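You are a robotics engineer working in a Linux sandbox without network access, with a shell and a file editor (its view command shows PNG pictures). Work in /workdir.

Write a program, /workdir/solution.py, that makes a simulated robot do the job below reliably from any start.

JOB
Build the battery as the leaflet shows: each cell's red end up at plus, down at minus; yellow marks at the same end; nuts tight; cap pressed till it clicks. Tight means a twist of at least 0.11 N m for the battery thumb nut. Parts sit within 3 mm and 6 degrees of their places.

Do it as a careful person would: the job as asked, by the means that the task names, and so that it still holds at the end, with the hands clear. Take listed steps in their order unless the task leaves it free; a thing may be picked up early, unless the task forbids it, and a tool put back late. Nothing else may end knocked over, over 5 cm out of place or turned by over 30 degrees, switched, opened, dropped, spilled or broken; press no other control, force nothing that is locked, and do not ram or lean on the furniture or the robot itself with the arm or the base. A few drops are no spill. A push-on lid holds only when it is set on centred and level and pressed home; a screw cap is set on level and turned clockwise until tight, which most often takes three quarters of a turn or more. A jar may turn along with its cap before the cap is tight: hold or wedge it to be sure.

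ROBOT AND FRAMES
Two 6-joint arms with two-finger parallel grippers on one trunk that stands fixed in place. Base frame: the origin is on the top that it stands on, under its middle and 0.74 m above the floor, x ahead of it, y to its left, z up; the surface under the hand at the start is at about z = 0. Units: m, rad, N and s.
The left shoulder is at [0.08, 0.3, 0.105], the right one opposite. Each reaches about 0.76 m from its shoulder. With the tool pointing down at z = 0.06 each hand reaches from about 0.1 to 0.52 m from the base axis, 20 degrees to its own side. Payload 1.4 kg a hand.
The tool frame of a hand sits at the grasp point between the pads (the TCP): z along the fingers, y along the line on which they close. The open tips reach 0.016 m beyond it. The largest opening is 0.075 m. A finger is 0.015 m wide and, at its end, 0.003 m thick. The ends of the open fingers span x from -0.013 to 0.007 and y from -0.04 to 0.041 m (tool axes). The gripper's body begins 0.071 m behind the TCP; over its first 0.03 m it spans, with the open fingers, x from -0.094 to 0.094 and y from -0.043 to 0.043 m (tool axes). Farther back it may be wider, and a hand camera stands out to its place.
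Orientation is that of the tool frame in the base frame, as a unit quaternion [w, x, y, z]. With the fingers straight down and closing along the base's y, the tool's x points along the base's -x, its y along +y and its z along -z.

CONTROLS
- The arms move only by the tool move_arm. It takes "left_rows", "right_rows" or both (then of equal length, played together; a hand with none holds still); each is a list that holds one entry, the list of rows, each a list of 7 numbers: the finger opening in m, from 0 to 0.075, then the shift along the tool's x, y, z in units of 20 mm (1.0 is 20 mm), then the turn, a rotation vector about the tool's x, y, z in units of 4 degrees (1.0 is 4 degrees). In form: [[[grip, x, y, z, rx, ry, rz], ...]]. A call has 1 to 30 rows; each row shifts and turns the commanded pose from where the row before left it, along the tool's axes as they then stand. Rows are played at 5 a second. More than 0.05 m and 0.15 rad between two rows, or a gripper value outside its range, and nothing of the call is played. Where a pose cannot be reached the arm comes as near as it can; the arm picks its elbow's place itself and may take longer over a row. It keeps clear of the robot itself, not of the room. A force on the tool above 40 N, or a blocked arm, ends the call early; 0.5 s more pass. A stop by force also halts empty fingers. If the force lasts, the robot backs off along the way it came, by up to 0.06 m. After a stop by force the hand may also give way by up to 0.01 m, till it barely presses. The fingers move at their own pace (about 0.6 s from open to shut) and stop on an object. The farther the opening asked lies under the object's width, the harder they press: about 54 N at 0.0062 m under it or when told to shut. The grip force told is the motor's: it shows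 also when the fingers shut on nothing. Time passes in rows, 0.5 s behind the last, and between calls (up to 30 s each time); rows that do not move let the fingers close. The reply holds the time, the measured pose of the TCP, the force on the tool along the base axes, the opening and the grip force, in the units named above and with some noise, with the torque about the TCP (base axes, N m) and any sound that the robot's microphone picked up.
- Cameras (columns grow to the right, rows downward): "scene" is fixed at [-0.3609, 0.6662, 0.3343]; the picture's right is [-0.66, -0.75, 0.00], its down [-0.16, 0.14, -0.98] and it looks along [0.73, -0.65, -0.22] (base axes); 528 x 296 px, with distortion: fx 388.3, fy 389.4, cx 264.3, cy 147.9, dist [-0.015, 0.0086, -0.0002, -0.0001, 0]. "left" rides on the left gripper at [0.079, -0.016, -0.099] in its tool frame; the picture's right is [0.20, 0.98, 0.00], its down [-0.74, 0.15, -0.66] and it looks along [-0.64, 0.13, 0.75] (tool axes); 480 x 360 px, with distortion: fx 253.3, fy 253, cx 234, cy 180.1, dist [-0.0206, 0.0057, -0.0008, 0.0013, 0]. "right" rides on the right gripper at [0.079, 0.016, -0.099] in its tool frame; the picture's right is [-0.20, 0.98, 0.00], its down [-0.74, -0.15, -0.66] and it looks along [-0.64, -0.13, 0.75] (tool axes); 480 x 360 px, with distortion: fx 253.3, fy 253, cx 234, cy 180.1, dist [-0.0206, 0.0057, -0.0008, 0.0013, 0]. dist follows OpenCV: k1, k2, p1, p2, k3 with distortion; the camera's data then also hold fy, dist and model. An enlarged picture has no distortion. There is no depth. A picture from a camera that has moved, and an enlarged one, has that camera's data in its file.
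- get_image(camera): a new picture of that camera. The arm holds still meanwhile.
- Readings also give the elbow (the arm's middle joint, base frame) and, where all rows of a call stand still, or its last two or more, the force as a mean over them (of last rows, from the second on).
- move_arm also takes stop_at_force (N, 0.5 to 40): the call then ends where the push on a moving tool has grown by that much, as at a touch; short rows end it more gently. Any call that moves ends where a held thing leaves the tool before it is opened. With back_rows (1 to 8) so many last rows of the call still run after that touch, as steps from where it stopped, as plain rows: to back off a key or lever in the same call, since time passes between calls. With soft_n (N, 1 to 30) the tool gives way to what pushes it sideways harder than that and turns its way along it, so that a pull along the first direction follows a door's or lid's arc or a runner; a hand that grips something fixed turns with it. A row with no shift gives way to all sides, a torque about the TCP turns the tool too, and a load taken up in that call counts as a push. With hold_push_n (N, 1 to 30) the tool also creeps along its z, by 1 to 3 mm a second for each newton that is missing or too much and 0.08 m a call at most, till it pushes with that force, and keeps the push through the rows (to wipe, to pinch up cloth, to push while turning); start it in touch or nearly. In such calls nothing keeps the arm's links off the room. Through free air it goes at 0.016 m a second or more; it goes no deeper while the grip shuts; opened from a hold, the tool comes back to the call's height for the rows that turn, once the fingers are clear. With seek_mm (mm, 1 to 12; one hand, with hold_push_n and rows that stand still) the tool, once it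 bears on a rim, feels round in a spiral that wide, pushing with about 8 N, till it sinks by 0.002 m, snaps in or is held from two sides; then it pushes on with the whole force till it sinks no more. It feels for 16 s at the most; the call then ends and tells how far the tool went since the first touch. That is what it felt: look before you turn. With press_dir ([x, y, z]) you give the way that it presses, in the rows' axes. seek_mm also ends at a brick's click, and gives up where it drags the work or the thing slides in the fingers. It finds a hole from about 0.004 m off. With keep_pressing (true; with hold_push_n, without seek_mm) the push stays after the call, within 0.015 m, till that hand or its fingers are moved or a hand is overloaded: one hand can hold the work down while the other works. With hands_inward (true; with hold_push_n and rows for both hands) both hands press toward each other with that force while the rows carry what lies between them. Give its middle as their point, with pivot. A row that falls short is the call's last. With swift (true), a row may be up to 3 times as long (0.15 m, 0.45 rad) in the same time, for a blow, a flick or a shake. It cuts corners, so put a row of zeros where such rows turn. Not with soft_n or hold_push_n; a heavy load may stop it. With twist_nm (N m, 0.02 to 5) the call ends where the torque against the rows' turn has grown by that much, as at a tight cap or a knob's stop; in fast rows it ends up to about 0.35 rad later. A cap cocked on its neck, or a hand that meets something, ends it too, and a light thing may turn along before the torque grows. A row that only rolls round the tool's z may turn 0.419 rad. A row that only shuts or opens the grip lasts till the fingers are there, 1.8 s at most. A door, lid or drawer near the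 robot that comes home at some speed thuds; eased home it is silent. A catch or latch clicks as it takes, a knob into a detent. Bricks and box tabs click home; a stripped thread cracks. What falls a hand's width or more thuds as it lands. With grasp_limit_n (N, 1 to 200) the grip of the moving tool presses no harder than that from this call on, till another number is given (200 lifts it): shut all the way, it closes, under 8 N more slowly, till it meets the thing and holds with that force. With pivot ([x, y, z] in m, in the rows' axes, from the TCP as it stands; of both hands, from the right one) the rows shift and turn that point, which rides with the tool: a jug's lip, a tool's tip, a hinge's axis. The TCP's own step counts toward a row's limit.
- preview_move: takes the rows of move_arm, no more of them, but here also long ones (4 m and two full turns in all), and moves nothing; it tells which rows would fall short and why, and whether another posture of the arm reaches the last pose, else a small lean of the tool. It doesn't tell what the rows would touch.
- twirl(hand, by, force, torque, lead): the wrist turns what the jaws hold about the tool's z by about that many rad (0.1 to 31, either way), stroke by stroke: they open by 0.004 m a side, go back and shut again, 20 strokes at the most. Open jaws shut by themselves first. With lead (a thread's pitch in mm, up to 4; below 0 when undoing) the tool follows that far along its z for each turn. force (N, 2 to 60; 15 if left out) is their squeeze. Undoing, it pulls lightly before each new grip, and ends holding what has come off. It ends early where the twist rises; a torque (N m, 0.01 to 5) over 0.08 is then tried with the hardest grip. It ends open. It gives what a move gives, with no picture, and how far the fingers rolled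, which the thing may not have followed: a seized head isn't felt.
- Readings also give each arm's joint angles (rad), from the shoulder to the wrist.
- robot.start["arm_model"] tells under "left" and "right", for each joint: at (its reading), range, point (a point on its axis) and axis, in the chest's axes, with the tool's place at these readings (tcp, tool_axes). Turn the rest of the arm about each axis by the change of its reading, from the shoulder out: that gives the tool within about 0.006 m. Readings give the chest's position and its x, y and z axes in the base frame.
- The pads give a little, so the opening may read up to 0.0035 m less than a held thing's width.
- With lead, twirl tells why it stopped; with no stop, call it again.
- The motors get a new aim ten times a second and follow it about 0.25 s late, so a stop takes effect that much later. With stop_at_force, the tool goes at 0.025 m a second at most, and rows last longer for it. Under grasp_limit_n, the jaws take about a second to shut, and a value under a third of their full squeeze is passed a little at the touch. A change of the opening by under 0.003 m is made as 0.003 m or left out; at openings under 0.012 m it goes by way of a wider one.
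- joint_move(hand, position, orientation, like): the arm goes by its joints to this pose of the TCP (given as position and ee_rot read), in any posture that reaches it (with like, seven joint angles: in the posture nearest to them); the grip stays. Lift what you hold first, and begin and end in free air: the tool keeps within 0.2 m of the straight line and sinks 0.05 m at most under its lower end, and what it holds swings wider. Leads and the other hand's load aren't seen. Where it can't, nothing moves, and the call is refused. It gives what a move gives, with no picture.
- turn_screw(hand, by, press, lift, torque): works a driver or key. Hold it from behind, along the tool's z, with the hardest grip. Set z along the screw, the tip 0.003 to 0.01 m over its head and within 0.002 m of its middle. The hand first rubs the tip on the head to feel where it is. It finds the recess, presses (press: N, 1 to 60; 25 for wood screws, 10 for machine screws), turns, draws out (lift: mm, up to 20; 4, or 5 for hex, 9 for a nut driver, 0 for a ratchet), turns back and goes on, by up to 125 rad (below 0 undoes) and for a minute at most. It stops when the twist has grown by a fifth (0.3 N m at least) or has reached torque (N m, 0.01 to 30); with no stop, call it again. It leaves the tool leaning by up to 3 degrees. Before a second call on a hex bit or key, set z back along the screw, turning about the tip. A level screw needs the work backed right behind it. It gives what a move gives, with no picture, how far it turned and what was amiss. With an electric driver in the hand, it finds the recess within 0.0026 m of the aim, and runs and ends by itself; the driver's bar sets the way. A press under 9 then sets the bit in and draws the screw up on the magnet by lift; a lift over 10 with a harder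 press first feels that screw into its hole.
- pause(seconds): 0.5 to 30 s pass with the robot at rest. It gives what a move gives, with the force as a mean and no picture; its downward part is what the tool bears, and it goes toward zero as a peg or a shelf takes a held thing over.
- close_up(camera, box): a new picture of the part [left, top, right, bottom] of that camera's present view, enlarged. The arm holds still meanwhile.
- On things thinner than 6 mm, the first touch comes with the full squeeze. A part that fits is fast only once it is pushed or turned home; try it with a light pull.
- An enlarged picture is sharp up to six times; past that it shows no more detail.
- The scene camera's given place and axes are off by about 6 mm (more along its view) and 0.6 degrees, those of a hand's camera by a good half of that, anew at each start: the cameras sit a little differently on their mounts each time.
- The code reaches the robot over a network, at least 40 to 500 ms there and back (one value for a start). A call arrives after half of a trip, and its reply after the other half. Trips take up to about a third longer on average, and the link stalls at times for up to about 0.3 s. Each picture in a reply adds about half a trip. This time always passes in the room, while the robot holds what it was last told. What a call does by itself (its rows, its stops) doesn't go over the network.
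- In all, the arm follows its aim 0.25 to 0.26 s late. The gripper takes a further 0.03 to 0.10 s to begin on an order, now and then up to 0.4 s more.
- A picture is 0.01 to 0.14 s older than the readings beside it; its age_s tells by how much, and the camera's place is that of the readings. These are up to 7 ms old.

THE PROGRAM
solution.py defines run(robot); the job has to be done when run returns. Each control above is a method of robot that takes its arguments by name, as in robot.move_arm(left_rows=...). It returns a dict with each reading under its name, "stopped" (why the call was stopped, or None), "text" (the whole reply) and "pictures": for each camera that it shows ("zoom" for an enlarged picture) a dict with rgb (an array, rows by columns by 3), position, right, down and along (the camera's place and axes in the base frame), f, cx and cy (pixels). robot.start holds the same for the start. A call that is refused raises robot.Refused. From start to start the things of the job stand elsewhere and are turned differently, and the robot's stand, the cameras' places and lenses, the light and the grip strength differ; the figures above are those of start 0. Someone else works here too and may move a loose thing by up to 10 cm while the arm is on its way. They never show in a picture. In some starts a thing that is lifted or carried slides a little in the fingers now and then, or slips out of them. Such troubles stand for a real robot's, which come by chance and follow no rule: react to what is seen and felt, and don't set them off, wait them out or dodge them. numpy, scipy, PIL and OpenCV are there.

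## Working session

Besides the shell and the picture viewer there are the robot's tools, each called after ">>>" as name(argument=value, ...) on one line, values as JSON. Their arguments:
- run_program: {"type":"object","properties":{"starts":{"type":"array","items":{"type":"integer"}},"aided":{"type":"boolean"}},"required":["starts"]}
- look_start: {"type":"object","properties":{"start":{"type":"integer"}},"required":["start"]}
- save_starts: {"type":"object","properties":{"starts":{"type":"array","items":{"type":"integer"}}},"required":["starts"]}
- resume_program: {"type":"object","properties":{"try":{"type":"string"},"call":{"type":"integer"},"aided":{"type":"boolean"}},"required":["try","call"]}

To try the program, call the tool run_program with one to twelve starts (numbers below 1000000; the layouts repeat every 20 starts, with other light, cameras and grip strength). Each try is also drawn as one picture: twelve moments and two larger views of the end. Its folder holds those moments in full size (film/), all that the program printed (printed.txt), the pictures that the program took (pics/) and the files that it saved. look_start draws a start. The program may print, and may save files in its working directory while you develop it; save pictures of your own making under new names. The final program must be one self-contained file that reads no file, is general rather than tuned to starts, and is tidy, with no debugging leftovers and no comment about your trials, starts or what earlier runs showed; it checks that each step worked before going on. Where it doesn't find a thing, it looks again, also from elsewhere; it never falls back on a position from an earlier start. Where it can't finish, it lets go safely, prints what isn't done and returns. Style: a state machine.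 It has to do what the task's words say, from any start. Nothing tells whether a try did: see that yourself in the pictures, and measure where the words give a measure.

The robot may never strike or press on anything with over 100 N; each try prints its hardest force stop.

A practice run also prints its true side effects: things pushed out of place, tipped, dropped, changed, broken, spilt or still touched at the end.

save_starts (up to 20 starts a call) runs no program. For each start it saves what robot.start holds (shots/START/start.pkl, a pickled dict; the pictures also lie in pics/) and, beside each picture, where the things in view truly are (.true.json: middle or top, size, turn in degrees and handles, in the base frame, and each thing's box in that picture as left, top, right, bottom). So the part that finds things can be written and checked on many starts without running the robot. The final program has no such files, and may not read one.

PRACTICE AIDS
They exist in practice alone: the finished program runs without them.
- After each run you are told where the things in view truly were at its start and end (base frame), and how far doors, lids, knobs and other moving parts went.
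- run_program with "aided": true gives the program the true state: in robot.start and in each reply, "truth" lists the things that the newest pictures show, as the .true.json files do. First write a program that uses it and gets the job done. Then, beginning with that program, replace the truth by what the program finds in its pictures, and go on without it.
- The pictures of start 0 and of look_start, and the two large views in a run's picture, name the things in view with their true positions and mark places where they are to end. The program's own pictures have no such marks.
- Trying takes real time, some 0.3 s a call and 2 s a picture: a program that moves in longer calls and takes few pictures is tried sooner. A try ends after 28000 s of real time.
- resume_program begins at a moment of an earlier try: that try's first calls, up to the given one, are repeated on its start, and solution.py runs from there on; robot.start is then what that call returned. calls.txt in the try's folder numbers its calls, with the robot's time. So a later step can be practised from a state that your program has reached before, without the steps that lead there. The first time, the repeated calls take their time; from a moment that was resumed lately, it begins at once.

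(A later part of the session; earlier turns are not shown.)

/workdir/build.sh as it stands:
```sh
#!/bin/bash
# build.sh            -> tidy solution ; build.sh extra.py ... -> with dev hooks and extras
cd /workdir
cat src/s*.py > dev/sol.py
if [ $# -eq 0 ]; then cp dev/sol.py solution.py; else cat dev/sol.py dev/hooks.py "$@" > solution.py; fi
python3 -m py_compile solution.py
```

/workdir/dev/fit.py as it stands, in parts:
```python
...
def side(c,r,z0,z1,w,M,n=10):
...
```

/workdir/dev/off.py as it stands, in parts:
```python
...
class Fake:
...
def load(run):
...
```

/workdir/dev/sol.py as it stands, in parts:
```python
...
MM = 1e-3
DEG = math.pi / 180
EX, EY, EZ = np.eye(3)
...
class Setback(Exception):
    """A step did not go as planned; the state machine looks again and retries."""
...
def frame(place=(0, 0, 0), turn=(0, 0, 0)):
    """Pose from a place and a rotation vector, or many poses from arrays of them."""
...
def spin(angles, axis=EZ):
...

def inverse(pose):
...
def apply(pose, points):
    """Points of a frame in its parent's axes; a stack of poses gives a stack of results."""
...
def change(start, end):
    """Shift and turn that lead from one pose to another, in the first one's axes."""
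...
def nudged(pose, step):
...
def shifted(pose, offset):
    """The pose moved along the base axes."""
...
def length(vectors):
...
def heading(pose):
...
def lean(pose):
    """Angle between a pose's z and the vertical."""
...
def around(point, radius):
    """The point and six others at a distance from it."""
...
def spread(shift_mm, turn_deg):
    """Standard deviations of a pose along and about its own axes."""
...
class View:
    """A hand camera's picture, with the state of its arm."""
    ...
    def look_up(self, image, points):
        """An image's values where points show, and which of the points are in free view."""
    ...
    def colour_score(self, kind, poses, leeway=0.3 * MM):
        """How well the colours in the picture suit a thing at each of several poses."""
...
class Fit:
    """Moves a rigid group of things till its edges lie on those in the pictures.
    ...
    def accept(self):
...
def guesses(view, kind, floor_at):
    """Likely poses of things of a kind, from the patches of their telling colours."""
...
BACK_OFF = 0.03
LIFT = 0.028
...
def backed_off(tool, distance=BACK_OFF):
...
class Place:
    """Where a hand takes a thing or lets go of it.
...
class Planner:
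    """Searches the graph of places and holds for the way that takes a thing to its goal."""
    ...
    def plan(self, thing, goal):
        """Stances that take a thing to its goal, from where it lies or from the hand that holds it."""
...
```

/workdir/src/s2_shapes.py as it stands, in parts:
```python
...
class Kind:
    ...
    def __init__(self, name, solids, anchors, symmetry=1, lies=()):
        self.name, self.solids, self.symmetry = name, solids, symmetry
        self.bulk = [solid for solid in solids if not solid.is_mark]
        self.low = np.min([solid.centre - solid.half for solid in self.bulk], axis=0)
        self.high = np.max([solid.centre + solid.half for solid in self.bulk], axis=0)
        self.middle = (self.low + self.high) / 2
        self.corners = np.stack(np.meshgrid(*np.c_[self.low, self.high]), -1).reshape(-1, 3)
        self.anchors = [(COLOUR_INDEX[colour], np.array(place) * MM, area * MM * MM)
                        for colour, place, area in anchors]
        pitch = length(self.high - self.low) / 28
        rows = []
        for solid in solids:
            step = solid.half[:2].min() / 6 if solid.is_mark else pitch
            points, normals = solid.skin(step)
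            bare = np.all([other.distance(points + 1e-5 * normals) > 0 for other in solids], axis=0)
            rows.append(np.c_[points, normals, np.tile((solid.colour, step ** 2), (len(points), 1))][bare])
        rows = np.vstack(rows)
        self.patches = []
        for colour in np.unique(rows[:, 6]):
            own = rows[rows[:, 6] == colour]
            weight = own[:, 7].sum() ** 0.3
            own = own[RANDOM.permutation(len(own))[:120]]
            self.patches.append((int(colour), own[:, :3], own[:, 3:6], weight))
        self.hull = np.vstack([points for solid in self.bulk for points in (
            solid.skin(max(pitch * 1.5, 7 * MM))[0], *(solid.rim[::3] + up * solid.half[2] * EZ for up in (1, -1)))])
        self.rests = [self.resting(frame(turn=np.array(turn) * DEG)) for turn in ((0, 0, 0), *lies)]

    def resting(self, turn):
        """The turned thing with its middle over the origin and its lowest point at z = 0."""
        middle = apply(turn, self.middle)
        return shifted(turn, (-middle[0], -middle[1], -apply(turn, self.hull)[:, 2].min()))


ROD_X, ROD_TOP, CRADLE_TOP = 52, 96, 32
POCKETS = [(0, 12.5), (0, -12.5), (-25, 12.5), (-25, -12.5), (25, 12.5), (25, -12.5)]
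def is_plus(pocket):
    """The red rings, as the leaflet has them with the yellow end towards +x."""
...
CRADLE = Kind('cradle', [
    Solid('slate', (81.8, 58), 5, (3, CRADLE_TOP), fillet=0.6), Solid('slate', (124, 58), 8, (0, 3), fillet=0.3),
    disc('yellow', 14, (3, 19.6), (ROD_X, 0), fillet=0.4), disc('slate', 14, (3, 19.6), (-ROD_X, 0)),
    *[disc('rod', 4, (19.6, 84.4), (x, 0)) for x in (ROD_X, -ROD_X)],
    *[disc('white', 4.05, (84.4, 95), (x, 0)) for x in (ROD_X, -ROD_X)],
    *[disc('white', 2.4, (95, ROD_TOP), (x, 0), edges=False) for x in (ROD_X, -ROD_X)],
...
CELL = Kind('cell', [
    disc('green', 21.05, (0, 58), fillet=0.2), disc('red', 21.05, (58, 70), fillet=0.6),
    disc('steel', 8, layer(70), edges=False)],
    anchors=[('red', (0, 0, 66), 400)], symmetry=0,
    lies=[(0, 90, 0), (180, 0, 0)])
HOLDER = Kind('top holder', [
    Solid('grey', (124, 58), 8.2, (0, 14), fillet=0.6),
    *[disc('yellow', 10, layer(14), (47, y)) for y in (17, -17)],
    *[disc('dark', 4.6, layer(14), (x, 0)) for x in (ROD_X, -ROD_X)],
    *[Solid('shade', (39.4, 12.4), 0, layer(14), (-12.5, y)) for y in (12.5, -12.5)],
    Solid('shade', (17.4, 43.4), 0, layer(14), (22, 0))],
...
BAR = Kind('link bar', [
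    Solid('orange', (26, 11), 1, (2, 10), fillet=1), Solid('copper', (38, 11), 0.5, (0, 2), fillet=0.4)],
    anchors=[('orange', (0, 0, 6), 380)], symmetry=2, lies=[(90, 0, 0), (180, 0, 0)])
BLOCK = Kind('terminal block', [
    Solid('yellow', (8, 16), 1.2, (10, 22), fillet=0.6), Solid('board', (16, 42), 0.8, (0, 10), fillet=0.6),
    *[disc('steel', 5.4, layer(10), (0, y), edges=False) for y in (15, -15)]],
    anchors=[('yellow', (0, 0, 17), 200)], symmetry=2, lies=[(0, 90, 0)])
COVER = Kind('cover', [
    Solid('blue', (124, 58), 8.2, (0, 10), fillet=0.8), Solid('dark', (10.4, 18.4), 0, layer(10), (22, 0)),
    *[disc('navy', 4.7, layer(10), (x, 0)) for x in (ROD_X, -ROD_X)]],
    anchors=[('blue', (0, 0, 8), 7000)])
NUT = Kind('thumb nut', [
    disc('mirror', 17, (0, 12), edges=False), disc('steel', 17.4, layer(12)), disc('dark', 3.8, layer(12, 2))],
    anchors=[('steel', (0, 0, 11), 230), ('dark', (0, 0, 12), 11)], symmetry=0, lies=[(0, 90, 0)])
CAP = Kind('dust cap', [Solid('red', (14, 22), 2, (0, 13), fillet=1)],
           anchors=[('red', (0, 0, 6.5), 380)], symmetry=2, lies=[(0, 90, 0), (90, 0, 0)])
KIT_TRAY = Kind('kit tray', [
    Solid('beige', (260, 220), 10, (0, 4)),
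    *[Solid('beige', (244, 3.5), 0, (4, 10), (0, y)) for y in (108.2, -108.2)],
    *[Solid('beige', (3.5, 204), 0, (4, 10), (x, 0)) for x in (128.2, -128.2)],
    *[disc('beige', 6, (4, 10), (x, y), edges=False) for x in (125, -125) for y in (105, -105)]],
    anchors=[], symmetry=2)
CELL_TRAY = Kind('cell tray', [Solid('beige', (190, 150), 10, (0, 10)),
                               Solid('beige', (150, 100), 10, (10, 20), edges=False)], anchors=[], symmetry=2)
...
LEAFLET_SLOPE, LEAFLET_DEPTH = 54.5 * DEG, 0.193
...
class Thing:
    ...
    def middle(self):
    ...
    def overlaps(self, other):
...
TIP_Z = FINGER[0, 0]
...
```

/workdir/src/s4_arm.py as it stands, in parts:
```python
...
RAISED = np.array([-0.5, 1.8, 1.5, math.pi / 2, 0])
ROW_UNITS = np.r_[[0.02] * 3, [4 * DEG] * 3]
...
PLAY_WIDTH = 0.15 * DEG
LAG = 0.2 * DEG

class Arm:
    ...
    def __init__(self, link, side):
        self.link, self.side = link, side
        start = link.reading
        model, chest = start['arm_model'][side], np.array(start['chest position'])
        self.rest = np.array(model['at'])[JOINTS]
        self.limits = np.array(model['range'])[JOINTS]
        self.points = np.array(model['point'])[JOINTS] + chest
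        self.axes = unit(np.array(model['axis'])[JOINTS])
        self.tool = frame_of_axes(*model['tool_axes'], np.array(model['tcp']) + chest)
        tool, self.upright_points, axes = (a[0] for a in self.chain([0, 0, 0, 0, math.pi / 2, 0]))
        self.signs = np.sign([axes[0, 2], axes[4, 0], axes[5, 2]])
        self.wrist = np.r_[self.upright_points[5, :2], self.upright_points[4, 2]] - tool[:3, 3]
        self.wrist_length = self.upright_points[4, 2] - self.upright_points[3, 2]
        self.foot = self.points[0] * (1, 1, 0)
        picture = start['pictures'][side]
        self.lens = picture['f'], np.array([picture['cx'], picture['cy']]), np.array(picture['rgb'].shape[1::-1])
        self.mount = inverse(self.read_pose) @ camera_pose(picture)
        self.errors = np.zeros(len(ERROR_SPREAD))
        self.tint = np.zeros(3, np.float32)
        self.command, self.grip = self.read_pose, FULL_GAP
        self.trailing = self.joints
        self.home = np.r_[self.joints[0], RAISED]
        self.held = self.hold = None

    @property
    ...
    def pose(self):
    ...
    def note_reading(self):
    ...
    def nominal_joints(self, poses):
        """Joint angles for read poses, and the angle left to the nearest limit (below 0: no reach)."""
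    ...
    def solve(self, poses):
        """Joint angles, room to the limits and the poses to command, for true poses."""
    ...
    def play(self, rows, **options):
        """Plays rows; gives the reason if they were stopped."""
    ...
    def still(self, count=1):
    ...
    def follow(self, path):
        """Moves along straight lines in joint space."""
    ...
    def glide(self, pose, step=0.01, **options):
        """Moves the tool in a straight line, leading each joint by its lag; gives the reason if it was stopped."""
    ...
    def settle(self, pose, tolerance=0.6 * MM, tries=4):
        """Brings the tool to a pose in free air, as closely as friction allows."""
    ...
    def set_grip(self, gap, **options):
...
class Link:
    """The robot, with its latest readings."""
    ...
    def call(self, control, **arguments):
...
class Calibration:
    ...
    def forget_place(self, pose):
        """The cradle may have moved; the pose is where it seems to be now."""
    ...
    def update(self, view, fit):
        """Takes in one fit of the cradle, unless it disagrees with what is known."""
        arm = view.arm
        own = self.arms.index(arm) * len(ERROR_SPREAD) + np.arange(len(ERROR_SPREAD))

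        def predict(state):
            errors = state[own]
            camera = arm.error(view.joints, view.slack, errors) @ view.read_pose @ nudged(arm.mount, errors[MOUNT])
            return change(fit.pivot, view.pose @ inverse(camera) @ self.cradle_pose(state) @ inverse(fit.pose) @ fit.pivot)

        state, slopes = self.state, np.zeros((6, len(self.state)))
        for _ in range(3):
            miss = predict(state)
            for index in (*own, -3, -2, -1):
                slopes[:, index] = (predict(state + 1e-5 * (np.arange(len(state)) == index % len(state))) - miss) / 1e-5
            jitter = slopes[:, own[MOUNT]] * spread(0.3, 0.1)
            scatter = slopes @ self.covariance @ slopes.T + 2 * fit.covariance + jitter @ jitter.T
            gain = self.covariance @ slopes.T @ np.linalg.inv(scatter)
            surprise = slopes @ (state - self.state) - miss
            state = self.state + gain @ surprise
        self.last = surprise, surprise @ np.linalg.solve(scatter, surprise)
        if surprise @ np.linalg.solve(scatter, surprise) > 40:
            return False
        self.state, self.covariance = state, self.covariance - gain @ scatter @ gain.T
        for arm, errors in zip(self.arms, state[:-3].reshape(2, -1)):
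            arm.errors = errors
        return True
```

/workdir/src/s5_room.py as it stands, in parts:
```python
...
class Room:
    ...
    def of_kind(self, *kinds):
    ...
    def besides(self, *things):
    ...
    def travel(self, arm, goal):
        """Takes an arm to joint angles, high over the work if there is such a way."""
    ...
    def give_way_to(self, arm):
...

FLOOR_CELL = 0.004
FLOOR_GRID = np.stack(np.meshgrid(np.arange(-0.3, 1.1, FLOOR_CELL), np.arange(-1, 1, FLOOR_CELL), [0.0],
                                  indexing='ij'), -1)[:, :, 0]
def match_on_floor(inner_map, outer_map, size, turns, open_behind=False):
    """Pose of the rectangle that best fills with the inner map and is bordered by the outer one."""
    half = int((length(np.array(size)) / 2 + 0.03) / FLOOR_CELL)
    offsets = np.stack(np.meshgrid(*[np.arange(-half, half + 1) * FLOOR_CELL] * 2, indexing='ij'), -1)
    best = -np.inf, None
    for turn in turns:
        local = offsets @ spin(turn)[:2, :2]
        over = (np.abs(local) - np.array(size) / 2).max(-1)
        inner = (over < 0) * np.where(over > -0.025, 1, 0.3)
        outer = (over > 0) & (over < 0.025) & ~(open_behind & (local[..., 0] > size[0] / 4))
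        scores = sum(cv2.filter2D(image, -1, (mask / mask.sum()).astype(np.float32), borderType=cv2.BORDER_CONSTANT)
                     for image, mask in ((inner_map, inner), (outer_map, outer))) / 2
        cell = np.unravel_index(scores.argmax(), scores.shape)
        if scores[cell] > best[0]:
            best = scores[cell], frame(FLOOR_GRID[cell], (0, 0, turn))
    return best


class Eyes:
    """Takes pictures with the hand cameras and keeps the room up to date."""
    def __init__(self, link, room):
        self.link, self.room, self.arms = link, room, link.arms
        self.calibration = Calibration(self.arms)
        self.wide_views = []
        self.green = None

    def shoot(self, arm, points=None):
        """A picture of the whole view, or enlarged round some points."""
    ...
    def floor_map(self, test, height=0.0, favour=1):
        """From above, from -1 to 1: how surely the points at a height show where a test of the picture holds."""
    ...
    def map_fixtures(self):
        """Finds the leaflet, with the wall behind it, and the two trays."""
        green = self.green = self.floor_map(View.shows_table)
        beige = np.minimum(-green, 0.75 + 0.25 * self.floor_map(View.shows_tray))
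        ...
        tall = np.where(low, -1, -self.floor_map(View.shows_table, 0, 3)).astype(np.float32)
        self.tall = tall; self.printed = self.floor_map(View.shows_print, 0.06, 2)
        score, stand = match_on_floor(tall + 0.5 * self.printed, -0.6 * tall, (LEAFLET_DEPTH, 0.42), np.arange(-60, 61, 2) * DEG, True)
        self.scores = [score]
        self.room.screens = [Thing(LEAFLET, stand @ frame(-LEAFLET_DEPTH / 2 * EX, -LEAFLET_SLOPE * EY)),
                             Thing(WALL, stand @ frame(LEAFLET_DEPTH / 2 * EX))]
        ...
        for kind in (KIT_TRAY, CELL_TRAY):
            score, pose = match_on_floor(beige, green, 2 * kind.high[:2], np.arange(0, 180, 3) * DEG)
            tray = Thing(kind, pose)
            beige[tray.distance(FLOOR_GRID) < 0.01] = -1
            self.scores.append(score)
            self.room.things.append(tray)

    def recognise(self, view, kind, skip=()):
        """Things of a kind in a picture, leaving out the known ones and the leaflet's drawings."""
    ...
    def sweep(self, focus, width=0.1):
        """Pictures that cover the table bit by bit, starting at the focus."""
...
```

```bash
cd /workdir && python3 - <<'E'
s=open('src/s5_room.py').read()
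s=s.replace('''        self.tall = tall; self.printed = self.floor_map(View.shows_print, 0.06, 2)
        score, stand = match_on_floor(tall + 0.5 * self.printed, -0.6 * tall, (LEAFLET_DEPTH, 0.42), np.arange(-60, 61, 2) * DEG, True)
        self.scores = [score]
''','''        printed = self.floor_map(View.shows_print, 0.06, 2)
        stand = match_on_floor(tall + 0.5 * printed, -0.6 * tall, (LEAFLET_DEPTH, 0.42),
                               np.arange(-60, 61, 2) * DEG, open_behind=True)
''')
s=s.replace('''            score, pose = match_on_floor(beige, green, 2 * kind.high[:2], np.arange(0, 180, 3) * DEG)
            tray = Thing(kind, pose)
''','''            tray = Thing(kind, match_on_floor(beige, green, 2 * kind.high[:2], np.arange(0, 180, 3) * DEG))
''').replace("            self.scores.append(score)\n","").replace('''(0, 0, turn))
    return best
''','''(0, 0, turn))
    return best[1]
''')
s=s.replace('''        self.wide_views = []
        self.green = None
''','''        self.wide_views = []
        self.green = None
        self.mirages = []
''')
s=s.rstrip('\n')+'''

    def refit_trays(self):
        for tray in self.room.of_kind(KIT_TRAY, CELL_TRAY):
            outline = apply(tray.pose, tray.kind.bulk[0].rim)
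            views = sorted(self.wide_views, key=lambda view: -view.look_up(view.free, outline)[1].mean()
                           / length(view.eye - tray.middle))[:5]
            fit = Fit([tray], views, self.room.besides(tray), tray.pose, spread((15, 15, 0.2), (0.1, 0.1, 6)),
                      (12, 8, 5, 3, 2))
            if fit.support > 0.4:
                fit.accept()

    def lacking(self):
        return [kind for kind, count in PARTS.items() if len(self.room.of_kind(kind)) < count]

    def note_parts(self, view):
        """Adds the missing parts that a picture shows, once an enlarged one bears them out."""
        for kind in self.lacking():
            for sighted in self.recognise(view, kind):
                if kind not in self.lacking() or any(sighted.overlaps(other) for other in self.mirages):
                    continue
                close = self.shoot(view.arm, around(sighted.middle, kind.radius + 0.01))
                found = self.recognise(close, kind)
                if found and found[0].merit > SURE.get(kind, 0.55):
                    self.room.things.append(found[0])

    def search(self, focus, kinds, pictures=70):
        """Looks over the table, from the focus outward, till no part of the kinds is missing."""
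        for number, view in enumerate(self.sweep(focus)):
            self.note_parts(view)
            if number == pictures or not set(kinds) & set(self.lacking()):
                return

    def refit(self, view, things, pivot, *spreads):
        """Corrects the pose of a rigid group, with ever wider leeway; tells whether the picture shows it."""
        others, best = self.room.besides(*things), None
        for number, leeway in enumerate(spreads):
            fit = Fit(things, [view], others, pivot, leeway, (8, 5, 3, 2, 1, 0.6) if number else (3, 2, 1.2, 0.8, 0.6))
            if fit.count > 20 and (not best or fit.support > best.support + 0.08):
                best = fit
            if best and best.support > 0.8:
                break
        if not best or best.support < 0.5:
            return False
        best.accept()
        return True

    def track(self, arm, thing):
        """Brings a loose thing's pose up to date from where the camera is; forgets it if it has gone."""
        view = self.shoot(arm, around(thing.middle, thing.kind.radius + 0.01))
        if (self.refit(view, [thing], frame(thing.middle), spread((2.5, 2.5, 0.7), (0.7, 0.7, 4)), spread((6, 6, 2), 10))
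                and view.colour_score(thing.kind, thing.pose[None])[0] > 0.45):
            return
        self.room.things.remove(thing)
        self.note_parts(self.shoot(arm))
        raise Setback(f'the {thing.kind.name} is no longer where it was')

    def check_hold(self, arm, view):
        """Measures how a thing sits between the fingers."""
        thing = arm.held
        thing.pose = view.tool @ arm.hold
        pads = view.tool @ frame((TIP_Z - 6 * MM) * EZ)
        if not self.refit(view, [thing], pads, spread((1, 1.5, 1), 0.7), spread((4, 1.5, 5), (1.5, 12, 1.5))):
            return False
        arm.hold = inverse(view.tool) @ thing.pose
        arm.note_reading()
        return True


'''
s=s.replace("FLOOR_CELL = 0.004\n","PARTS = {CELL: 6, HOLDER: 1, COVER: 1, BLOCK: 1, BAR: 2, CAP: 1, NUT: 2}\nSURE = {CAP: 0.75, NUT: 0.45}\nFLOOR_CELL = 0.004\n")
open('src/s5_room.py','w').write(s)
s=open('src/s2_shapes.py').read()
s=s.replace("        self.middle = (self.low + self.high) / 2\n","        self.middle = (self.low + self.high) / 2\n        self.radius = length(self.high - self.middle)\n")
s=s.replace('''    def resting(self, turn):''','''    def alike(self, pose, like):
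        """The pose turned, as the thing's symmetry allows, to be nearest to another one."""
        angle = heading(inverse(pose) @ like)
        if self.symmetry:
            angle = round(angle * self.symmetry / (2 * math.pi)) * 2 * math.pi / self.symmetry
        return pose @ spin(angle)

    def resting(self, turn):''')
open('src/s2_shapes.py','w').write(s)
s=open('src/s4_arm.py').read()
s=s.replace("        self.held = self.hold = None\n","        self.held = self.hold = self.width = None\n")
s=s.replace("        self.last = surprise, surprise @ np.linalg.solve(scatter, surprise)\n","")
open('src/s4_arm.py','w').write(s)
E
cat > src/s7_hands.py <<'E'


# ---------------------------------------------------------------------------------------------
# Taking things and setting them down

TOUCH_N = 14


class Hands:
    def __init__(self, room, eyes):
        self.room, self.eyes = room, eyes

    def go(self, arm, tool):
        (joints,), (room,), _ = arm.solve(tool)
        if room < 0:
            raise Setback(f'the {arm.side} arm cannot reach far enough')
        self.room.give_way_to(arm)
        self.room.travel(arm, joints)

    def take(self, thing, stance):
        """Looks at a thing from just above, grips it, lifts it and measures how it is held."""
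        arm, planned = stance.arm, thing.pose
        arm.set_grip(stance.opening)
        self.go(arm, backed_off(stance.tool))
        self.eyes.track(arm, thing)
        tool = thing.kind.alike(thing.pose, planned) @ inverse(planned) @ stance.tool
        if np.any(np.abs(change(stance.tool, tool)) > spread(5, 6)):
            raise Setback(f'the {thing.kind.name} lies otherwise than was thought')
        if not thing.kind.symmetry and abs(planned[2, 2]) > 0.99:
            tool[:3, :3] = stance.tool[:3, :3]
        arm.settle(backed_off(tool, 0.012), 1 * MM, 2)
        arm.settle(tool, 0.8 * MM, 3)
        arm.set_grip(0)
        if not self.is_holding(arm, stance.width):
            arm.set_grip(stance.opening)
            arm.glide(backed_off(tool))
            raise Setback(f'the fingers missed the {thing.kind.name}')
        arm.held, arm.width, arm.hold = thing, stance.width, inverse(arm.pose) @ thing.pose
        arm.glide(shifted(arm.pose, LIFT * EZ), 0.007)
        self.check_hold(arm)

    @staticmethod
    def is_holding(arm, width):
        return width - 4.5 * MM < arm.gap < width + 2 * MM

    def check_hold(self, arm, view=None):
        """Makes sure that a thing is still held; if it has slipped out, it is to be searched for."""
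        thing = arm.held
        if not self.is_holding(arm, arm.width) and arm.gap < 4 * MM:
            arm.held = None
            self.room.things.remove(thing)
            raise Setback(f'the {thing.kind.name} has slipped out of the fingers')
        view = view or self.eyes.shoot(arm, around(thing.middle, thing.kind.radius + 0.005))
        if not self.eyes.check_hold(arm, view):
            raise Setback(f'the {thing.kind.name} is not held as it should be')

    def let_go(self, arm, opening, distance=BACK_OFF):
        arm.set_grip(opening)
        arm.held = None
        arm.glide(backed_off(arm.pose, distance))

    def set_down(self, stance):
        arm, thing = stance.arm, stance.arm.held
        self.go(arm, shifted(stance.tool, LIFT * EZ))
        self.check_hold(arm)
        place = thing.kind.alike(stance.place.pose, thing.pose)
        tool = place @ inverse(arm.hold)
        arm.settle(shifted(tool, 4 * MM * EZ), 1 * MM, 1)
        arm.glide(shifted(tool, -1.2 * MM * EZ), 3 * MM)
        self.let_go(arm, stance.opening)
        thing.pose = place
E
cat > src/s8_job.py <<'E'


# ---------------------------------------------------------------------------------------------
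# The job

class Step:
    """A part and its place on the cradle; heights are those of the part's underside.

    The part comes by way of the side offset to the height where it enters, and is let go at the
    release height.
    """

    def __init__(self, name, kind, at, seat, entry, release=None, upturned=False, side=0):
        self.name, self.kind, self.side = name, kind, side * MM
        self.seat, self.entry, self.release = seat * MM, entry * MM, (release or seat) * MM
        self.base = frame(np.r_[at, 0] * MM)
        if upturned:
            self.base = self.base @ frame(kind.high[2] * EZ, math.pi * EX)

    def place(self, cradle, height):
        return cradle.pose @ frame(height * EZ) @ self.base


STEPS = [
    *[Step(f'cell {number + 1}', CELL, at, 3, CRADLE_TOP, 16.5, not is_plus(at), math.copysign(20, at[1]))
      for number, at in enumerate(POCKETS)],
    Step('top holder', HOLDER, (0, 0), 66, ROD_TOP)]


class Job:
    """The state machine: each state does its work and gives the next one."""

    def __init__(self, robot):
        self.link = Link(robot)
        self.arms = self.link.arms
        self.room = Room(self.arms)
        self.eyes = Eyes(self.link, self.room)
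        self.planner = Planner(self.room, self.eyes)
        self.hands = Hands(self.room, self.eyes)
        self.built = []
        self.part = self.stance = None
        self.setbacks = 0

    @property
    def cradle(self):
        return self.built[0]

    @property
    def step(self):
        return STEPS[len(self.built) - 1]

    @property
    def holder(self):
        return next((arm for arm in self.arms if arm.held), None)

    def run(self, state=None):
        state = state or self.survey
        while state:
            try:
                state = state()
            except Setback as setback:
                print(f'{setback}.')
                self.setbacks += 1
                state = self.recover if self.setbacks < 6 else None

    def recover(self):
        if not self.built:
            return self.survey
        return self.carry if self.holder else self.choose_part

    def survey(self):
        for arm in self.arms:
            for swing in (arm.home[0], 35 * DEG, 75 * DEG):
                arm.follow([arm.joints, np.r_[swing, RAISED]])
                self.eyes.shoot(arm)
            arm.follow([arm.joints, arm.home])
        self.eyes.map_fixtures()
        likely = sorted((guess for view in self.eyes.wide_views for guess in guesses(view, CRADLE, lambda point: 0.0)),
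                        key=lambda guess: -guess[0])
        for view in self.eyes.sweep([pose[:3, 3] for _, pose in likely[:2]] or [0.3 * EX]):
            self.built = self.eyes.recognise(view, CRADLE)[:1]
            if self.built:
                self.room.things.append(self.cradle)
                return self.calibrate
        raise Setback('the cradle was not found')

    def calibrate(self):
        self.eyes.calibration.forget_place(self.cradle.pose)
        for arms, count, doubt in ((self.arms, 3, 0.015), (self.arms[::-1], 6, 0.005)):
            for arm in arms:
                self.eyes.calibrate(arm, self.cradle, count)
            self.eyes.map_fixtures()
            self.room.doubt = doubt
        self.eyes.refit_trays()
        return self.take_stock

    def take_stock(self):
        self.eyes.search([tray.middle for tray in self.room.of_kind(KIT_TRAY, CELL_TRAY)], PARTS)
        return self.choose_part

    def goal(self):
        step, sideways = self.step, self.step.side * self.cradle.pose[:3, 1]
        rise = (step.entry - step.release) * EZ
        return Place(step.place(self.cradle, step.release), 0, (rise + 3 * MM * EZ, rise + 9 * MM * EZ + sideways),
                     8 * DEG, (2.5 * MM,))

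    def choose_part(self):
        if len(self.built) > len(STEPS):
            return None
        kind = self.step.kind
        if kind in self.eyes.lacking():
            self.eyes.search([(self.part or self.cradle).middle], [kind])
        loose = [thing for thing in self.room.of_kind(kind) if thing not in self.built]
        if not loose:
            raise Setback(f'no {kind.name} was found')
        up = self.step.base[:3, 2]
        self.part = min(loose, key=lambda thing: length(thing.middle - self.cradle.middle) - thing.pose[:3, 2] @ up)
        return self.take

    def take(self):
        self.hands.take(self.part, self.planner.plan(self.part, self.goal())[0])
        return self.carry

    def carry(self):
        way = self.planner.plan(self.part, self.goal())
        self.stance = way[0]
        if len(way) > 1:
            self.hands.set_down(self.stance)
            return self.take
        self.hands.go(self.stance.arm, shifted(self.stance.tool, self.stance.place.offsets[-1]))
        return self.insert

    def track_build(self, view):
        """Brings the cradle's pose, with all that is on it, up to date."""
        level = frame(self.cradle.pose[:3, 3] * (1, 1, 0), heading(self.cradle.pose) * EZ) @ inverse(self.cradle.pose)
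        for thing in self.built:
            thing.pose = level @ thing.pose
        if not self.eyes.refit(view, self.built, frame(self.cradle.middle), spread((2, 2, 0.6), (0.25, 0.25, 2)),
                               spread((8, 8, 1), (0.5, 0.5, 8))):
            raise Setback('the cradle is no longer where it was')

    def tool_at(self, height):
        """The tool pose that holds the part over its place."""
        place = self.part.kind.alike(self.step.place(self.cradle, height), self.part.pose)
        return place @ inverse(self.holder.hold)

    def line_up(self):
        arm = self.holder
        for _ in range(3):
            view = self.eyes.shoot(arm, np.r_[apply(self.part.pose, self.part.kind.corners),
                                              apply(self.cradle.pose, CRADLE.corners * (1, 1, 0.4))])
            self.hands.check_hold(arm, view)
            self.track_build(view)
            tool = self.tool_at(self.step.entry + 2.5 * MM)
            if length(tool[:2, 3] - arm.pose[:2, 3]) < 0.7 * MM and abs(tool[2, 3] - arm.pose[2, 3]) < 1.5 * MM:
                return
            arm.settle(tool)

    def insert(self):
        arm, step = self.holder, self.step
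        self.line_up()
        arm.glide(self.tool_at(step.entry - 5 * MM), 2.5 * MM)
        if self.tool_at(step.entry - 2.5 * MM)[2, 3] < arm.pose[2, 3]:
            arm.play(arm.still(3), hold_push_n=5, seek_mm=3)
        arm.glide(self.tool_at(step.release), 3 * MM, stop_at_force=TOUCH_N)
        self.hands.let_go(arm, self.stance.opening, 0.015)
        self.part.pose = step.place(self.cradle, step.seat)
        self.built.append(self.part)
        self.setbacks = 0
        return self.choose_part


def run(robot):
    Job(robot).run()
E
cat > dev/hooks.py <<'E'


# ---- dev only
import pickle, time, os, sys, traceback, functools
np.set_printoptions(precision=4,suppress=True,linewidth=200)
LOGF=open('dev.txt','w'); T0=time.time(); REC=[None]
def say(*a): print(*a,file=LOGF,flush=True)
def r1(v,s=MM,d=1): return np.round(np.asarray(v)/s,d).tolist()
class Rec:
    def __init__(s,robot,n0=0): s.r=robot; s.log=[('start',{},robot.start)]; s.start=robot.start; s.Refused=robot.Refused; s.truth=None; s.n=n0; s.views=[]; REC[0]=s
    def __getattr__(s,n):
        if n.startswith('__'): raise AttributeError(n)
        def f(**k):
            s.n+=1
            try: r=getattr(s.r,n)(**k)
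            except s.Refused as e:
                s.log.append((n,k,{'refused':str(e)})); say('  REFUSED',s.n,e); raise
            s.log.append((n,k,r)); s.truth=r.get('truth',s.truth)
            opts={a:b for a,b in k.items() if not a.endswith('_rows') and a not in('camera','box')}
            extra={a:b for a,b in r.items() if b and not a.startswith(('left','right','chest')) and a not in('t','pictures','truth','text')}
            if extra or (opts and list(opts)!=['stop_at_force']): say('   #%d'%s.n,n,opts,str(extra)[:330])
            return r
        return f
    def save(s): pickle.dump(s.log,open('log.pkl','wb'))
KINDS={k.name:k for k in globals().copy().values() if isinstance(k,Kind)}
class Pk(pickle.Pickler):
    def persistent_id(s,o):
        if isinstance(o,Kind): return ('kind',o.name)
        if isinstance(o,Rec): return ('rec',)
        if isinstance(o,View): return ('none',)
        if isinstance(o,type) and globals().get(o.__name__) is o: return ('class',o.__name__)
class Upk(pickle.Unpickler):
    def persistent_load(s,p): return KINDS[p[1]] if p[0]=='kind' else REC[0] if p[0]=='rec' else globals()[p[1]] if p[0]=='class' else None
def dump(o,f):
    with open(f,'wb') as h: Pk(h,protocol=4).dump(o)
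def wrap(cls,name,before=None,after=None):
    f=getattr(cls,name)
    @functools.wraps(f)
    def g(*a,**k):
        if before: before(*a,**k)
        r=f(*a,**k)
        if after: after(r,*a,**k)
        return r
    setattr(cls,name,g)
def print(*a,**k):
    import builtins
    if 'file' not in k: say('  !!',*a)
    builtins.print(*a,**k)
def _state(name):
    def before(job):
        rec=REC[0]
        say('%s #%d t%.0f r%.0f'%(name,rec.n,job.link.reading['t'],time.time()-T0),job.step.name if 0<len(job.built)<=len(STEPS) and name in('choose_part',) else '')
        if name not in('survey',):
            os.makedirs('ck',exist_ok=True); rd=job.link.reading; job.link.reading=None; gr=job.eyes.green; job.eyes.green=(gr*100).astype(np.int8); tr=job.__dict__.pop('state',None)
            dump((job,name),'ck/%d.pkl'%rec.n); job.link.reading=rd; job.eyes.green=gr
            if tr: job.state=tr
    wrap(Job,name,before)
FITS=[]
wrap(Fit,'__init__',after=lambda r,f,*a,**k: FITS.append(f) or (len(FITS)>20 and FITS.pop(0)))
def _refit(r,eyes,view,things,pivot,*sp):
    f=FITS[-1]; say('   #%d refit %s %s s%.2f n%d'%(REC[0].n,things[0].kind.name,r,f.support,f.count),r1(f.step[:3]),r1(f.step[3:6],DEG),'wide' if len(FITS)>1 and FITS[-2].things is things else '')
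    REC[0].views.append((REC[0].n,things[0].kind.name,view.tool.copy(),view.pose.copy(),view.arm.gap,[(t.kind.name,t.pose.copy(),t in things) for t in eyes.room.things]))
wrap(Eyes,'refit',after=_refit)
wrap(Planner,'plan',after=lambda w,p,t,g: say('   plan',t.kind.name,' '.join('%s%.0f(%.0f,%.0f)'%(x.arm.side[0],180-lean(x.tool)/DEG,*x.place.pose[:2,3]*100) for x in w)))
wrap(Eyes,'search',after=lambda r,e,*a,**k: say('   stock',[(t.kind.name.split()[-1],*r1(t.middle),round(getattr(t,'merit',0),2)) for t in e.room.things],'lacking',[k.name for k in e.lacking()]))
RESUME=None
def run(robot):
    for n in [n for n,f in vars(Job).items() if n in STATES]: _state(n)
    rec=Rec(robot,RESUME[1] if RESUME else 0)
    try:
        if RESUME:
            import io,base64,zlib
            job,name=Upk(io.BytesIO(zlib.decompress(base64.b64decode(RESUME[2])))).load(); job.link.reading=robot.start; job.eyes.wide_views=[]; job.eyes.green=job.eyes.green.astype(np.float32)/100
            job.run(getattr(job,RESUME[0] or name))
        else: job=Job(rec); job.run()
    except Exception: say(traceback.format_exc()); print('CRASH')
    finally: rec.save(); pickle.dump(rec.views,open('views.pkl','wb')); say('end #%d r%.0f'%(rec.n,time.time()-T0))
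STATES='survey calibrate take_stock choose_part take carry insert recover tighten press check finish give_up find_cradle move_cradle'.split()
E
cat > dev/res.sh <<'E'
#!/bin/bash
# res.sh RUN CALL STATE [extra files] : build a solution that resumes from a checkpoint
cd /workdir; run=$1; call=$2; st=$3; shift 3
python3 -c "
import base64,zlib
print('RESUME=',repr(('$st' if '$st'!='-' else None,$call,base64.b64encode(zlib.compress(open('runs/$run/ck/$call.pkl','rb').read())).decode())))" > tmp/resume.py
./build.sh tmp/resume.py "$@"
E
chmod +x dev/res.sh; cat > dev/x1.py <<'E'
STEPS=STEPS[:1]
def _g(r,a,pose,*x,**k):
    if a.held and a.pose[2,3]<.125 and length(a.pose[:2,3]-JOB[0].cradle.middle[:2])<.07: say('     glide #%d miss'%REC[0].n,r1(a.pose[:3,3]-pose[:3,3]),a.link.reading[a.side+'_contact_force'],'gap',a.gap)
wrap(Arm,'glide',after=_g)
JOB=[None]
wrap(Job,'run',before=lambda j,*a: JOB.__setitem__(0,j))
E
./build.sh dev/x1.py
```

```text
(no output)
```

>>> run_program(starts=[5], aided=true)

```text
start 5: the program ran to its end; ended at 227 s after 165 calls; force stops 0; side effects: none; picture: runs/011_start5/film.png
truly, at the start (base frame, m): cell cradle middle [0.295, 0.123, 0.048], turned -22.0 degrees; round cell middle [0.238, 0.408, 0.039], turned 106.0 degrees; round cell middle [0.348, 0.384, 0.039], turned 123.0 degrees; round cell middle [0.242, 0.343, 0.039], turned 129.0 degrees; round cell middle [0.332, 0.345, 0.039], turned -90.0 degrees; round cell middle [0.248, 0.298, 0.039], turned -112.0 degrees; round cell middle [0.332, 0.288, 0.039], turned -90.0 degrees; link bar middle [0.142, -0.229, 0.005], turned 21.0 degrees; link bar middle [0.268, -0.198, 0.009], turned -90.0 degrees; top holder middle [0.272, -0.08, 0.011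], turned -90.0 degrees; terminal block middle [0.322, -0.178, 0.015], turned -90.0 degrees; battery cover middle [0.362, -0.08, 0.009], turned -90.0 degrees; battery thumb nut middle [0.38, -0.178, 0.01], turned -90.0 degrees; battery thumb nut middle [0.419, -0.265, 0.008], turned 15.0 degrees; dust cap middle [0.382, -0.229, 0.011], turned 81.0 degrees; cell tray middle [0.294, 0.345, 0.01], turned -90.0 degrees
truly, at the end (base frame, m): cell cradle middle [0.295, 0.123, 0.048], turned -22.0 degrees; round cell middle [0.238, 0.408, 0.039], turned 106.0 degrees; round cell middle [0.348, 0.384, 0.039], turned 123.0 degrees; round cell middle [0.242, 0.343, 0.039], turned 129.0 degrees; round cell middle [0.332, 0.345, 0.039], turned -90.0 degrees; round cell middle [0.248, 0.298, 0.039], turned -112.0 degrees; round cell middle [0.3, 0.134, 0.039], turned -78.0 degrees; link bar middle [0.142, -0.229, 0.005], turned 21.0 degrees; link bar middle [0.268, -0.198, 0.009], turned -90.0 degrees; top holder middle [0.272, -0.08, 0.011], turned -90.0 degrees; terminal block middle [0.322, -0.178, 0.015], turned -90.0 degrees; battery cover middle [0.362, -0.08, 0.009], turned -90.0 degrees; battery thumb nut middle [0.38, -0.178, 0.01], turned -90.0 degrees; battery thumb nut middle [0.419, -0.265, 0.008], turned 15.0 degrees; dust cap middle [0.382, -0.229, 0.011], turned 81.0 degrees; cell tray middle [0.294, 0.345, 0.01], turned -90.0 degrees
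```

```bash
cd /workdir && cat runs/011_start5/dev.txt | cut -c1-420; ls runs/011_start5 runs/011_start5/ck; du -sh runs/011_start5; tail -5 runs/011_start5/calls.txt | cut -c1-200
```

```text
survey #0 t0 r0 
calibrate #16 t25 r13 
take_stock #73 t118 r63 
   stock [('cradle', 291.6, 125.8, 48.0, np.float64(0.78)), ('tray', 305.6, -128.1, 4.9, 0), ('tray', 286.4, 348.3, 9.9, 0), ('holder', 271.3, -78.2, 10.7, np.float64(0.89)), ('cover', 361.4, -76.8, 8.5, np.float64(0.72)), ('block', 324.2, -174.9, 14.3, np.float64(0.59)), ('bar', 270.1, -196.1, 8.9, np.float64(0.92)), ('cap', 384.2, -225.4, 11.1, np.float64(1.0)), ('nut', 381.8, -174.1, 9.9, np.float64(1.0)), ('cell'
choose_part #134 t195 r102 cell 1
take #134 t195 r102 
   plan cell l0(32,29) l0(30,14)
   #138 refit cell True s1.00 n102 [-0.4, 0.2, -0.1] [-0.3, 0.2, 0.0] 
   #145 refit cell True s1.00 n94 [-0.7, -0.9, -0.2] [-0.4, -1.0, -0.0] 
carry #145 t208 r107 
   plan cell l1(30,14)
insert #146 t212 r108 
   #147 refit cell True s0.91 n104 [-0.0, 0.1, 0.5] [-0.0, 0.1, -0.0] 
   #147 refit cradle True s0.86 n687 [-0.8, -0.1, -0.2] [0.0, -0.1, -0.1] 
     glide #148 miss [-0.7, -0.8, -1.4] [0.0, 1.0, 0.0] gap 0.0199
     glide #149 miss [-0.9, 0.9, -1.2] [-1.7, -1.4, -1.9] gap 0.0199
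     glide #150 miss [0.3, -1.0, 1.3] [-1.6, 1.5, -0.6] gap 0.0199
     glide #151 miss [2.2, -0.5, 1.1] [2.8, -0.5, 0.3] gap 0.0199
   #152 refit cell True s0.95 n103 [-0.3, -0.0, 0.4] [0.0, 0.1, -0.0] 
   #152 refit cradle True s0.88 n664 [0.4, 0.5, 0.1] [0.0, -0.1, 0.1] 
     glide #153 miss [-1.0, 0.8, -1.8] [-1.4, 0.1, -1.5] gap 0.0199
     glide #154 miss [-1.3, 0.2, -1.3] [-0.2, 0.1, -0.6] gap 0.0199
     glide #155 miss [0.5, 0.2, 0.4] [-3.5, 0.8, -2.7] gap 0.0199
     glide #156 miss [0.7, -0.6, 0.1] [0.1, -0.6, -0.1] gap 0.0199
   #157 refit cell True s0.94 n102 [-0.2, 0.1, 0.2] [-0.0, 0.0, -0.0] 
   #157 refit cradle True s0.88 n671 [-0.3, -0.2, 0.1] [-0.0, -0.0, -0.0] 
     glide #158 miss [0.4, 0.5, 0.3] [0.9, -0.3, -1.6] gap 0.0199
     glide #159 miss [0.5, -0.2, 0.5] [-1.5, -0.4, -0.9] gap 0.0199
     glide #160 miss [0.5, -0.3, 0.5] [0.5, 0.7, -0.5] gap 0.0199
     glide #161 miss [-0.6, -0.3, -0.8] [6.5, -2.2, 0.5] gap 0.0199
     glide #162 miss [0.2, 0.7, 0.8] [-0.5, 0.0, 1.2] gap 0.0199
     glide #163 miss [0.2, -0.1, 0.5] [0.4, 1.3, 0.3] gap 0.0199
choose_part #165 t226 r115 
end #165 r115
runs/011_start5:
calls.txt
ck
dev.txt
film
film.png
log.pkl
pics
printed.txt
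solution.py
views.pkl

runs/011_start5/ck:
134.pkl
145.pkl
146.pkl
16.pkl
165.pkl
73.pkl
68M	runs/011_start5
161 221.6 s move_arm
162 223.0 s move_arm
163 224.4 s move_arm
164 225.5 s move_arm
165 226.5 s move_arm
```

```bash
cd /workdir && cat > tmp/j2.py <<'E'
import sys; sys.path.insert(0,'/workdir/dev')
from off import *
run=sys.argv[1]; first=int(sys.argv[2])
log=pickle.load(open(f'/workdir/runs/{run}/log.pkl','rb')); link=Link(Fake(log[0][2])); a=link.arms[0]
cmd=a.read_pose; pq=pc=None
for i,(n,k,r) in enumerate(log[1:],1):
    if 'left_position' not in r: continue
    link.reading=r
    rows=k.get('left_rows')
    if not rows: continue
    for row in rows[0]: cmd=nudged(cmd,np.array(row[1:])*ROW_UNITS)
    c,q=a.nominal_joints(np.array([cmd,a.read_pose]))[0]
    if i>=first: print(i,len(rows[0]),'dcmd',' '.join('%6.2f'%v for v in (c-pc)/DEG),' dq',' '.join('%6.2f'%v for v in (q-pq)/DEG),' lag',' '.join('%5.2f'%v for v in (c-q)/DEG))
    pq,pc=q,c
t=[t for t in log[-1][2].get('truth') or [x for x in log if x[2].get('truth')][-1][2]['truth'] if 'cell' in t['name']]; print(t[0]); print(t[1])
E
python3 tmp/j2.py 011_start5 136
```

```text
137 6 dcmd  -1.59  36.88  -3.98 -14.35  -0.62  22.58  dq  -1.50  36.28  -3.36 -14.40  -0.24  22.45  lag -0.16  0.62 -0.79 -0.08 -0.24 -0.02
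139 3 dcmd  -0.27   0.85   3.65  -4.29  -0.28   0.04  dq  -0.31   0.70   3.20  -4.21  -0.41  -0.08  lag -0.11  0.76 -0.34 -0.16 -0.11  0.10
140 2 dcmd   0.39   0.53   2.36  -2.71   0.40   0.13  dq   0.45   0.86   1.97  -2.54   0.30   0.34  lag -0.18  0.44  0.05 -0.32 -0.02 -0.10
141 1 dcmd  -0.41  -0.42   0.40  -0.09  -0.40  -0.41  dq  -0.38  -0.07   0.58  -0.37  -0.50  -0.26  lag -0.21  0.09 -0.13 -0.05  0.08 -0.24
142 1 dcmd   0.33  -0.26  -0.38   0.38   0.40   0.31  dq   0.29  -0.08  -0.07   0.14   0.59   0.29  lag -0.17 -0.09 -0.44  0.20 -0.11 -0.23
143 2 dcmd   0.00   0.00   0.00   0.00   0.00   0.00  dq  -0.08  -0.00  -0.27   0.25  -0.11  -0.08  lag -0.10 -0.08 -0.17 -0.06 -0.00 -0.15
144 5 dcmd  -0.07  -0.74  -5.85   6.52  -0.07   0.01  dq   0.04  -0.48  -5.46   6.19   0.07   0.04  lag -0.21 -0.34 -0.56  0.27 -0.14 -0.17
146 11 dcmd  24.06  -1.33  -0.43   1.60  -1.07  36.30  dq  23.98  -1.81  -1.06   1.95  -1.09  35.98  lag -0.13  0.14  0.08 -0.08 -0.12  0.14
148 3 dcmd   4.16   0.28   1.72  -1.79  -0.15   4.00  dq   4.21   0.28   2.00  -2.01  -0.13   4.20  lag -0.17  0.14 -0.21  0.14 -0.14 -0.06
149 1 dcmd  -0.41  -0.18  -0.39   0.39   0.12  -0.41  dq  -0.38  -0.09   0.07   0.20  -0.01  -0.24  lag -0.20  0.05 -0.66  0.33 -0.01 -0.23
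150 1 dcmd   0.39   0.17  -0.36   0.10   0.01   0.26  dq   0.33   0.17  -0.73   0.39   0.01   0.19  lag -0.14  0.04 -0.29  0.05 -0.01 -0.15
151 1 dcmd  -0.41  -0.35   0.42  -0.41  -0.02  -0.28  dq  -0.16   0.02  -0.04  -0.38   0.24  -0.16  lag -0.38 -0.33  0.16  0.01 -0.26 -0.27
153 1 dcmd  -0.02   0.08   0.19   0.61  -0.18  -0.02  dq  -0.18   0.02   0.53   0.26  -0.16  -0.04  lag -0.23 -0.27 -0.18  0.36 -0.28 -0.24
154 1 dcmd   0.34  -0.06  -0.39  -0.06   0.15   0.08  dq   0.20  -0.14   0.04  -0.06   0.00   0.06  lag -0.09 -0.19 -0.60  0.36 -0.13 -0.22
155 1 dcmd  -0.40   0.27  -0.38   0.11  -0.01  -0.13  dq  -0.20   0.15  -0.52   0.22  -0.00  -0.20  lag -0.29 -0.07 -0.46  0.25 -0.14 -0.15
156 1 dcmd   0.39  -0.32   0.42  -0.41   0.01   0.36  dq   0.08  -0.07   0.15  -0.32  -0.08   0.09  lag  0.02 -0.32 -0.19  0.16 -0.05  0.13
158 1 dcmd   0.04   0.06  -0.23   0.41   0.10  -0.07  dq   0.08  -0.01  -0.11   0.36   0.25   0.08  lag -0.02 -0.25 -0.32  0.22 -0.20 -0.01
159 1 dcmd  -0.17   0.01   0.23  -0.41  -0.30  -0.16  dq  -0.06   0.07  -0.10   0.03  -0.16   0.09  lag -0.14 -0.31  0.01 -0.22 -0.33 -0.26
160 1 dcmd   0.10  -0.16   0.19  -0.15   0.09  -0.14  dq   0.05   0.02  -0.03   0.01   0.00  -0.09  lag -0.08 -0.50  0.22 -0.37 -0.24 -0.31
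161 1 dcmd  -0.11  -0.11   0.21  -0.15  -0.01   0.11  dq   0.12  -0.31   0.60  -0.54  -0.08   0.02  lag -0.32 -0.30 -0.17  0.01 -0.17 -0.21
162 4 dcmd  -0.19   0.52   1.57  -1.70   0.16  -0.06  dq  -0.28   0.07   1.24  -1.39   0.08  -0.03  lag -0.23  0.15  0.16 -0.29 -0.09 -0.24
163 4 dcmd   0.42   0.23   2.14  -2.37  -0.15   0.48  dq   0.27   0.31   2.11  -2.43   0.01   0.13  lag -0.08  0.06  0.18 -0.23 -0.24  0.11
164 2 dcmd   0.00   0.00   0.00   0.00   0.00   0.00  dq  -0.03   0.38  -0.16   0.19  -0.08  -0.04  lag -0.05 -0.32  0.35 -0.42 -0.16  0.15
165 2 dcmd  -0.33  -0.51  -3.60   3.83   0.03  -0.39  dq  -0.19  -0.54  -2.56   2.86  -0.08   0.07  lag -0.20 -0.28 -0.69  0.55 -0.05 -0.31
{'name': 'cell cradle', 'centre': [0.295, 0.123, 0.048], 'size': [0.124, 0.058, 0.096], 'yaw': -22.0, 'tilt': 0, 'foot_top_z': [0.0, 0.096]}
{'name': 'round cell', 'centre': [0.238, 0.408, 0.039], 'size': [0.021, 0.021, 0.07], 'yaw': 106.0, 'tilt': 0, 'foot_top_z': [0.004, 0.074]}
```

```bash
cd /workdir && sed -i 's/^LAG = 0.2 \* DEG/LAG = np.array([0.04, 0.12, 0.15, 0.12, 0.04, 0.04]) * DEG/' src/s4_arm.py && sed -i 's/CELL, at, 3, CRADLE_TOP, 16.5/CELL, at, 4, CRADLE_TOP, 17.5/' src/s8_job.py && sed -i '1d' dev/x1.py && sed -i 's/round(getattr(t,.merit.,0),2))/round(float(getattr(t,"merit",0)),2))/' dev/hooks.py && cat >> dev/x1.py <<'E'
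if RESUME: pass
E
dev/res.sh 011_start5 165 - dev/x1.py && grep "stock \[" runs/011_start5/dev.txt | sed 's/np.float64//g' | cut -c380-
```

```text
, ('cell', 324.7, 291.9, 39.4, (0.81)), ('cell', 228.6, 410.4, 39.3, (0.86)), ('cell', 339.5, 388.6, 39.5, (0.85)), ('cell', 233.5, 345.5, 39.2, (0.85)), ('cell', 323.9, 349.4, 39.4, (0.84)), ('bar', 141.7, -230.2, 4.4, (0.84)), ('nut', 424.6, -263.3, 5.2, (0.54))] lacking []
```

>>> resume_program(try="011_start5", call=165, aided=true)

```text
start 5: the program ran to its end; ended at 746 s after 294 calls; force stops 0; side effects: none; picture: runs/012_start5/film.png
truly, at the start (base frame, m): cell cradle middle [0.295, 0.123, 0.048], turned -22.0 degrees; round cell middle [0.238, 0.408, 0.039], turned 106.0 degrees; round cell middle [0.348, 0.384, 0.039], turned 123.0 degrees; round cell middle [0.242, 0.343, 0.039], turned 129.0 degrees; round cell middle [0.332, 0.345, 0.039], turned -90.0 degrees; round cell middle [0.248, 0.298, 0.039], turned -112.0 degrees; round cell middle [0.332, 0.288, 0.039], turned -90.0 degrees; link bar middle [0.142, -0.229, 0.005], turned 21.0 degrees; link bar middle [0.268, -0.198, 0.009], turned -90.0 degrees; top holder middle [0.272, -0.08, 0.011], turned -90.0 degrees; terminal block middle [0.322, -0.178, 0.015], turned -90.0 degrees; battery cover middle [0.362, -0.08, 0.009], turned -90.0 degrees; battery thumb nut middle [0.38, -0.178, 0.01], turned -90.0 degrees; battery thumb nut middle [0.419, -0.265, 0.008], turned 15.0 degrees; dust cap middle [0.382, -0.229, 0.011], turned 81.0 degrees; cell tray middle [0.294, 0.345, 0.01], turned -90.0 degrees
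truly, at the end (base frame, m): cell cradle middle [0.298, 0.122, 0.048], turned -30.0 degrees; round cell middle [0.326, 0.121, 0.039], turned 146.0 degrees; round cell middle [0.27, 0.124, 0.039], turned 164.0 degrees; round cell middle [0.283, 0.145, 0.039], turned 95.0 degrees; round cell middle [0.304, 0.133, 0.039], turned -86.0 degrees; link bar middle [0.142, -0.229, 0.005], turned 21.0 degrees; link bar middle [0.268, -0.198, 0.009], turned -90.0 degrees; top holder middle [0.298, 0.122, 0.074], turned -30.0 degrees; terminal block middle [0.322, -0.178, 0.015], turned -90.0 degrees; battery cover middle [0.362, -0.08, 0.009], turned -90.0 degrees; battery thumb nut middle [0.38, -0.178, 0.01], turned -90.0 degrees; battery thumb nut middle [0.42, -0.265, 0.008], turned 15.0 degrees; dust cap middle [0.382, -0.229, 0.011], turned 81.0 degrees; cell tray middle [0.294, 0.345, 0.01], turned -90.0 degrees; battery leaflet middle [0.558, 0.165, 0.133], turned -96.0 degrees; battery kit tray middle [0.304, -0.13, 0.005], turned -90.0 degrees
the cell lies otherwise than was thought.
the cell is no longer where it was.
the cell is no longer where it was.
the cell is no longer where it was.
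the cell lies otherwise than was thought.
the top holder is no longer where it was.
```

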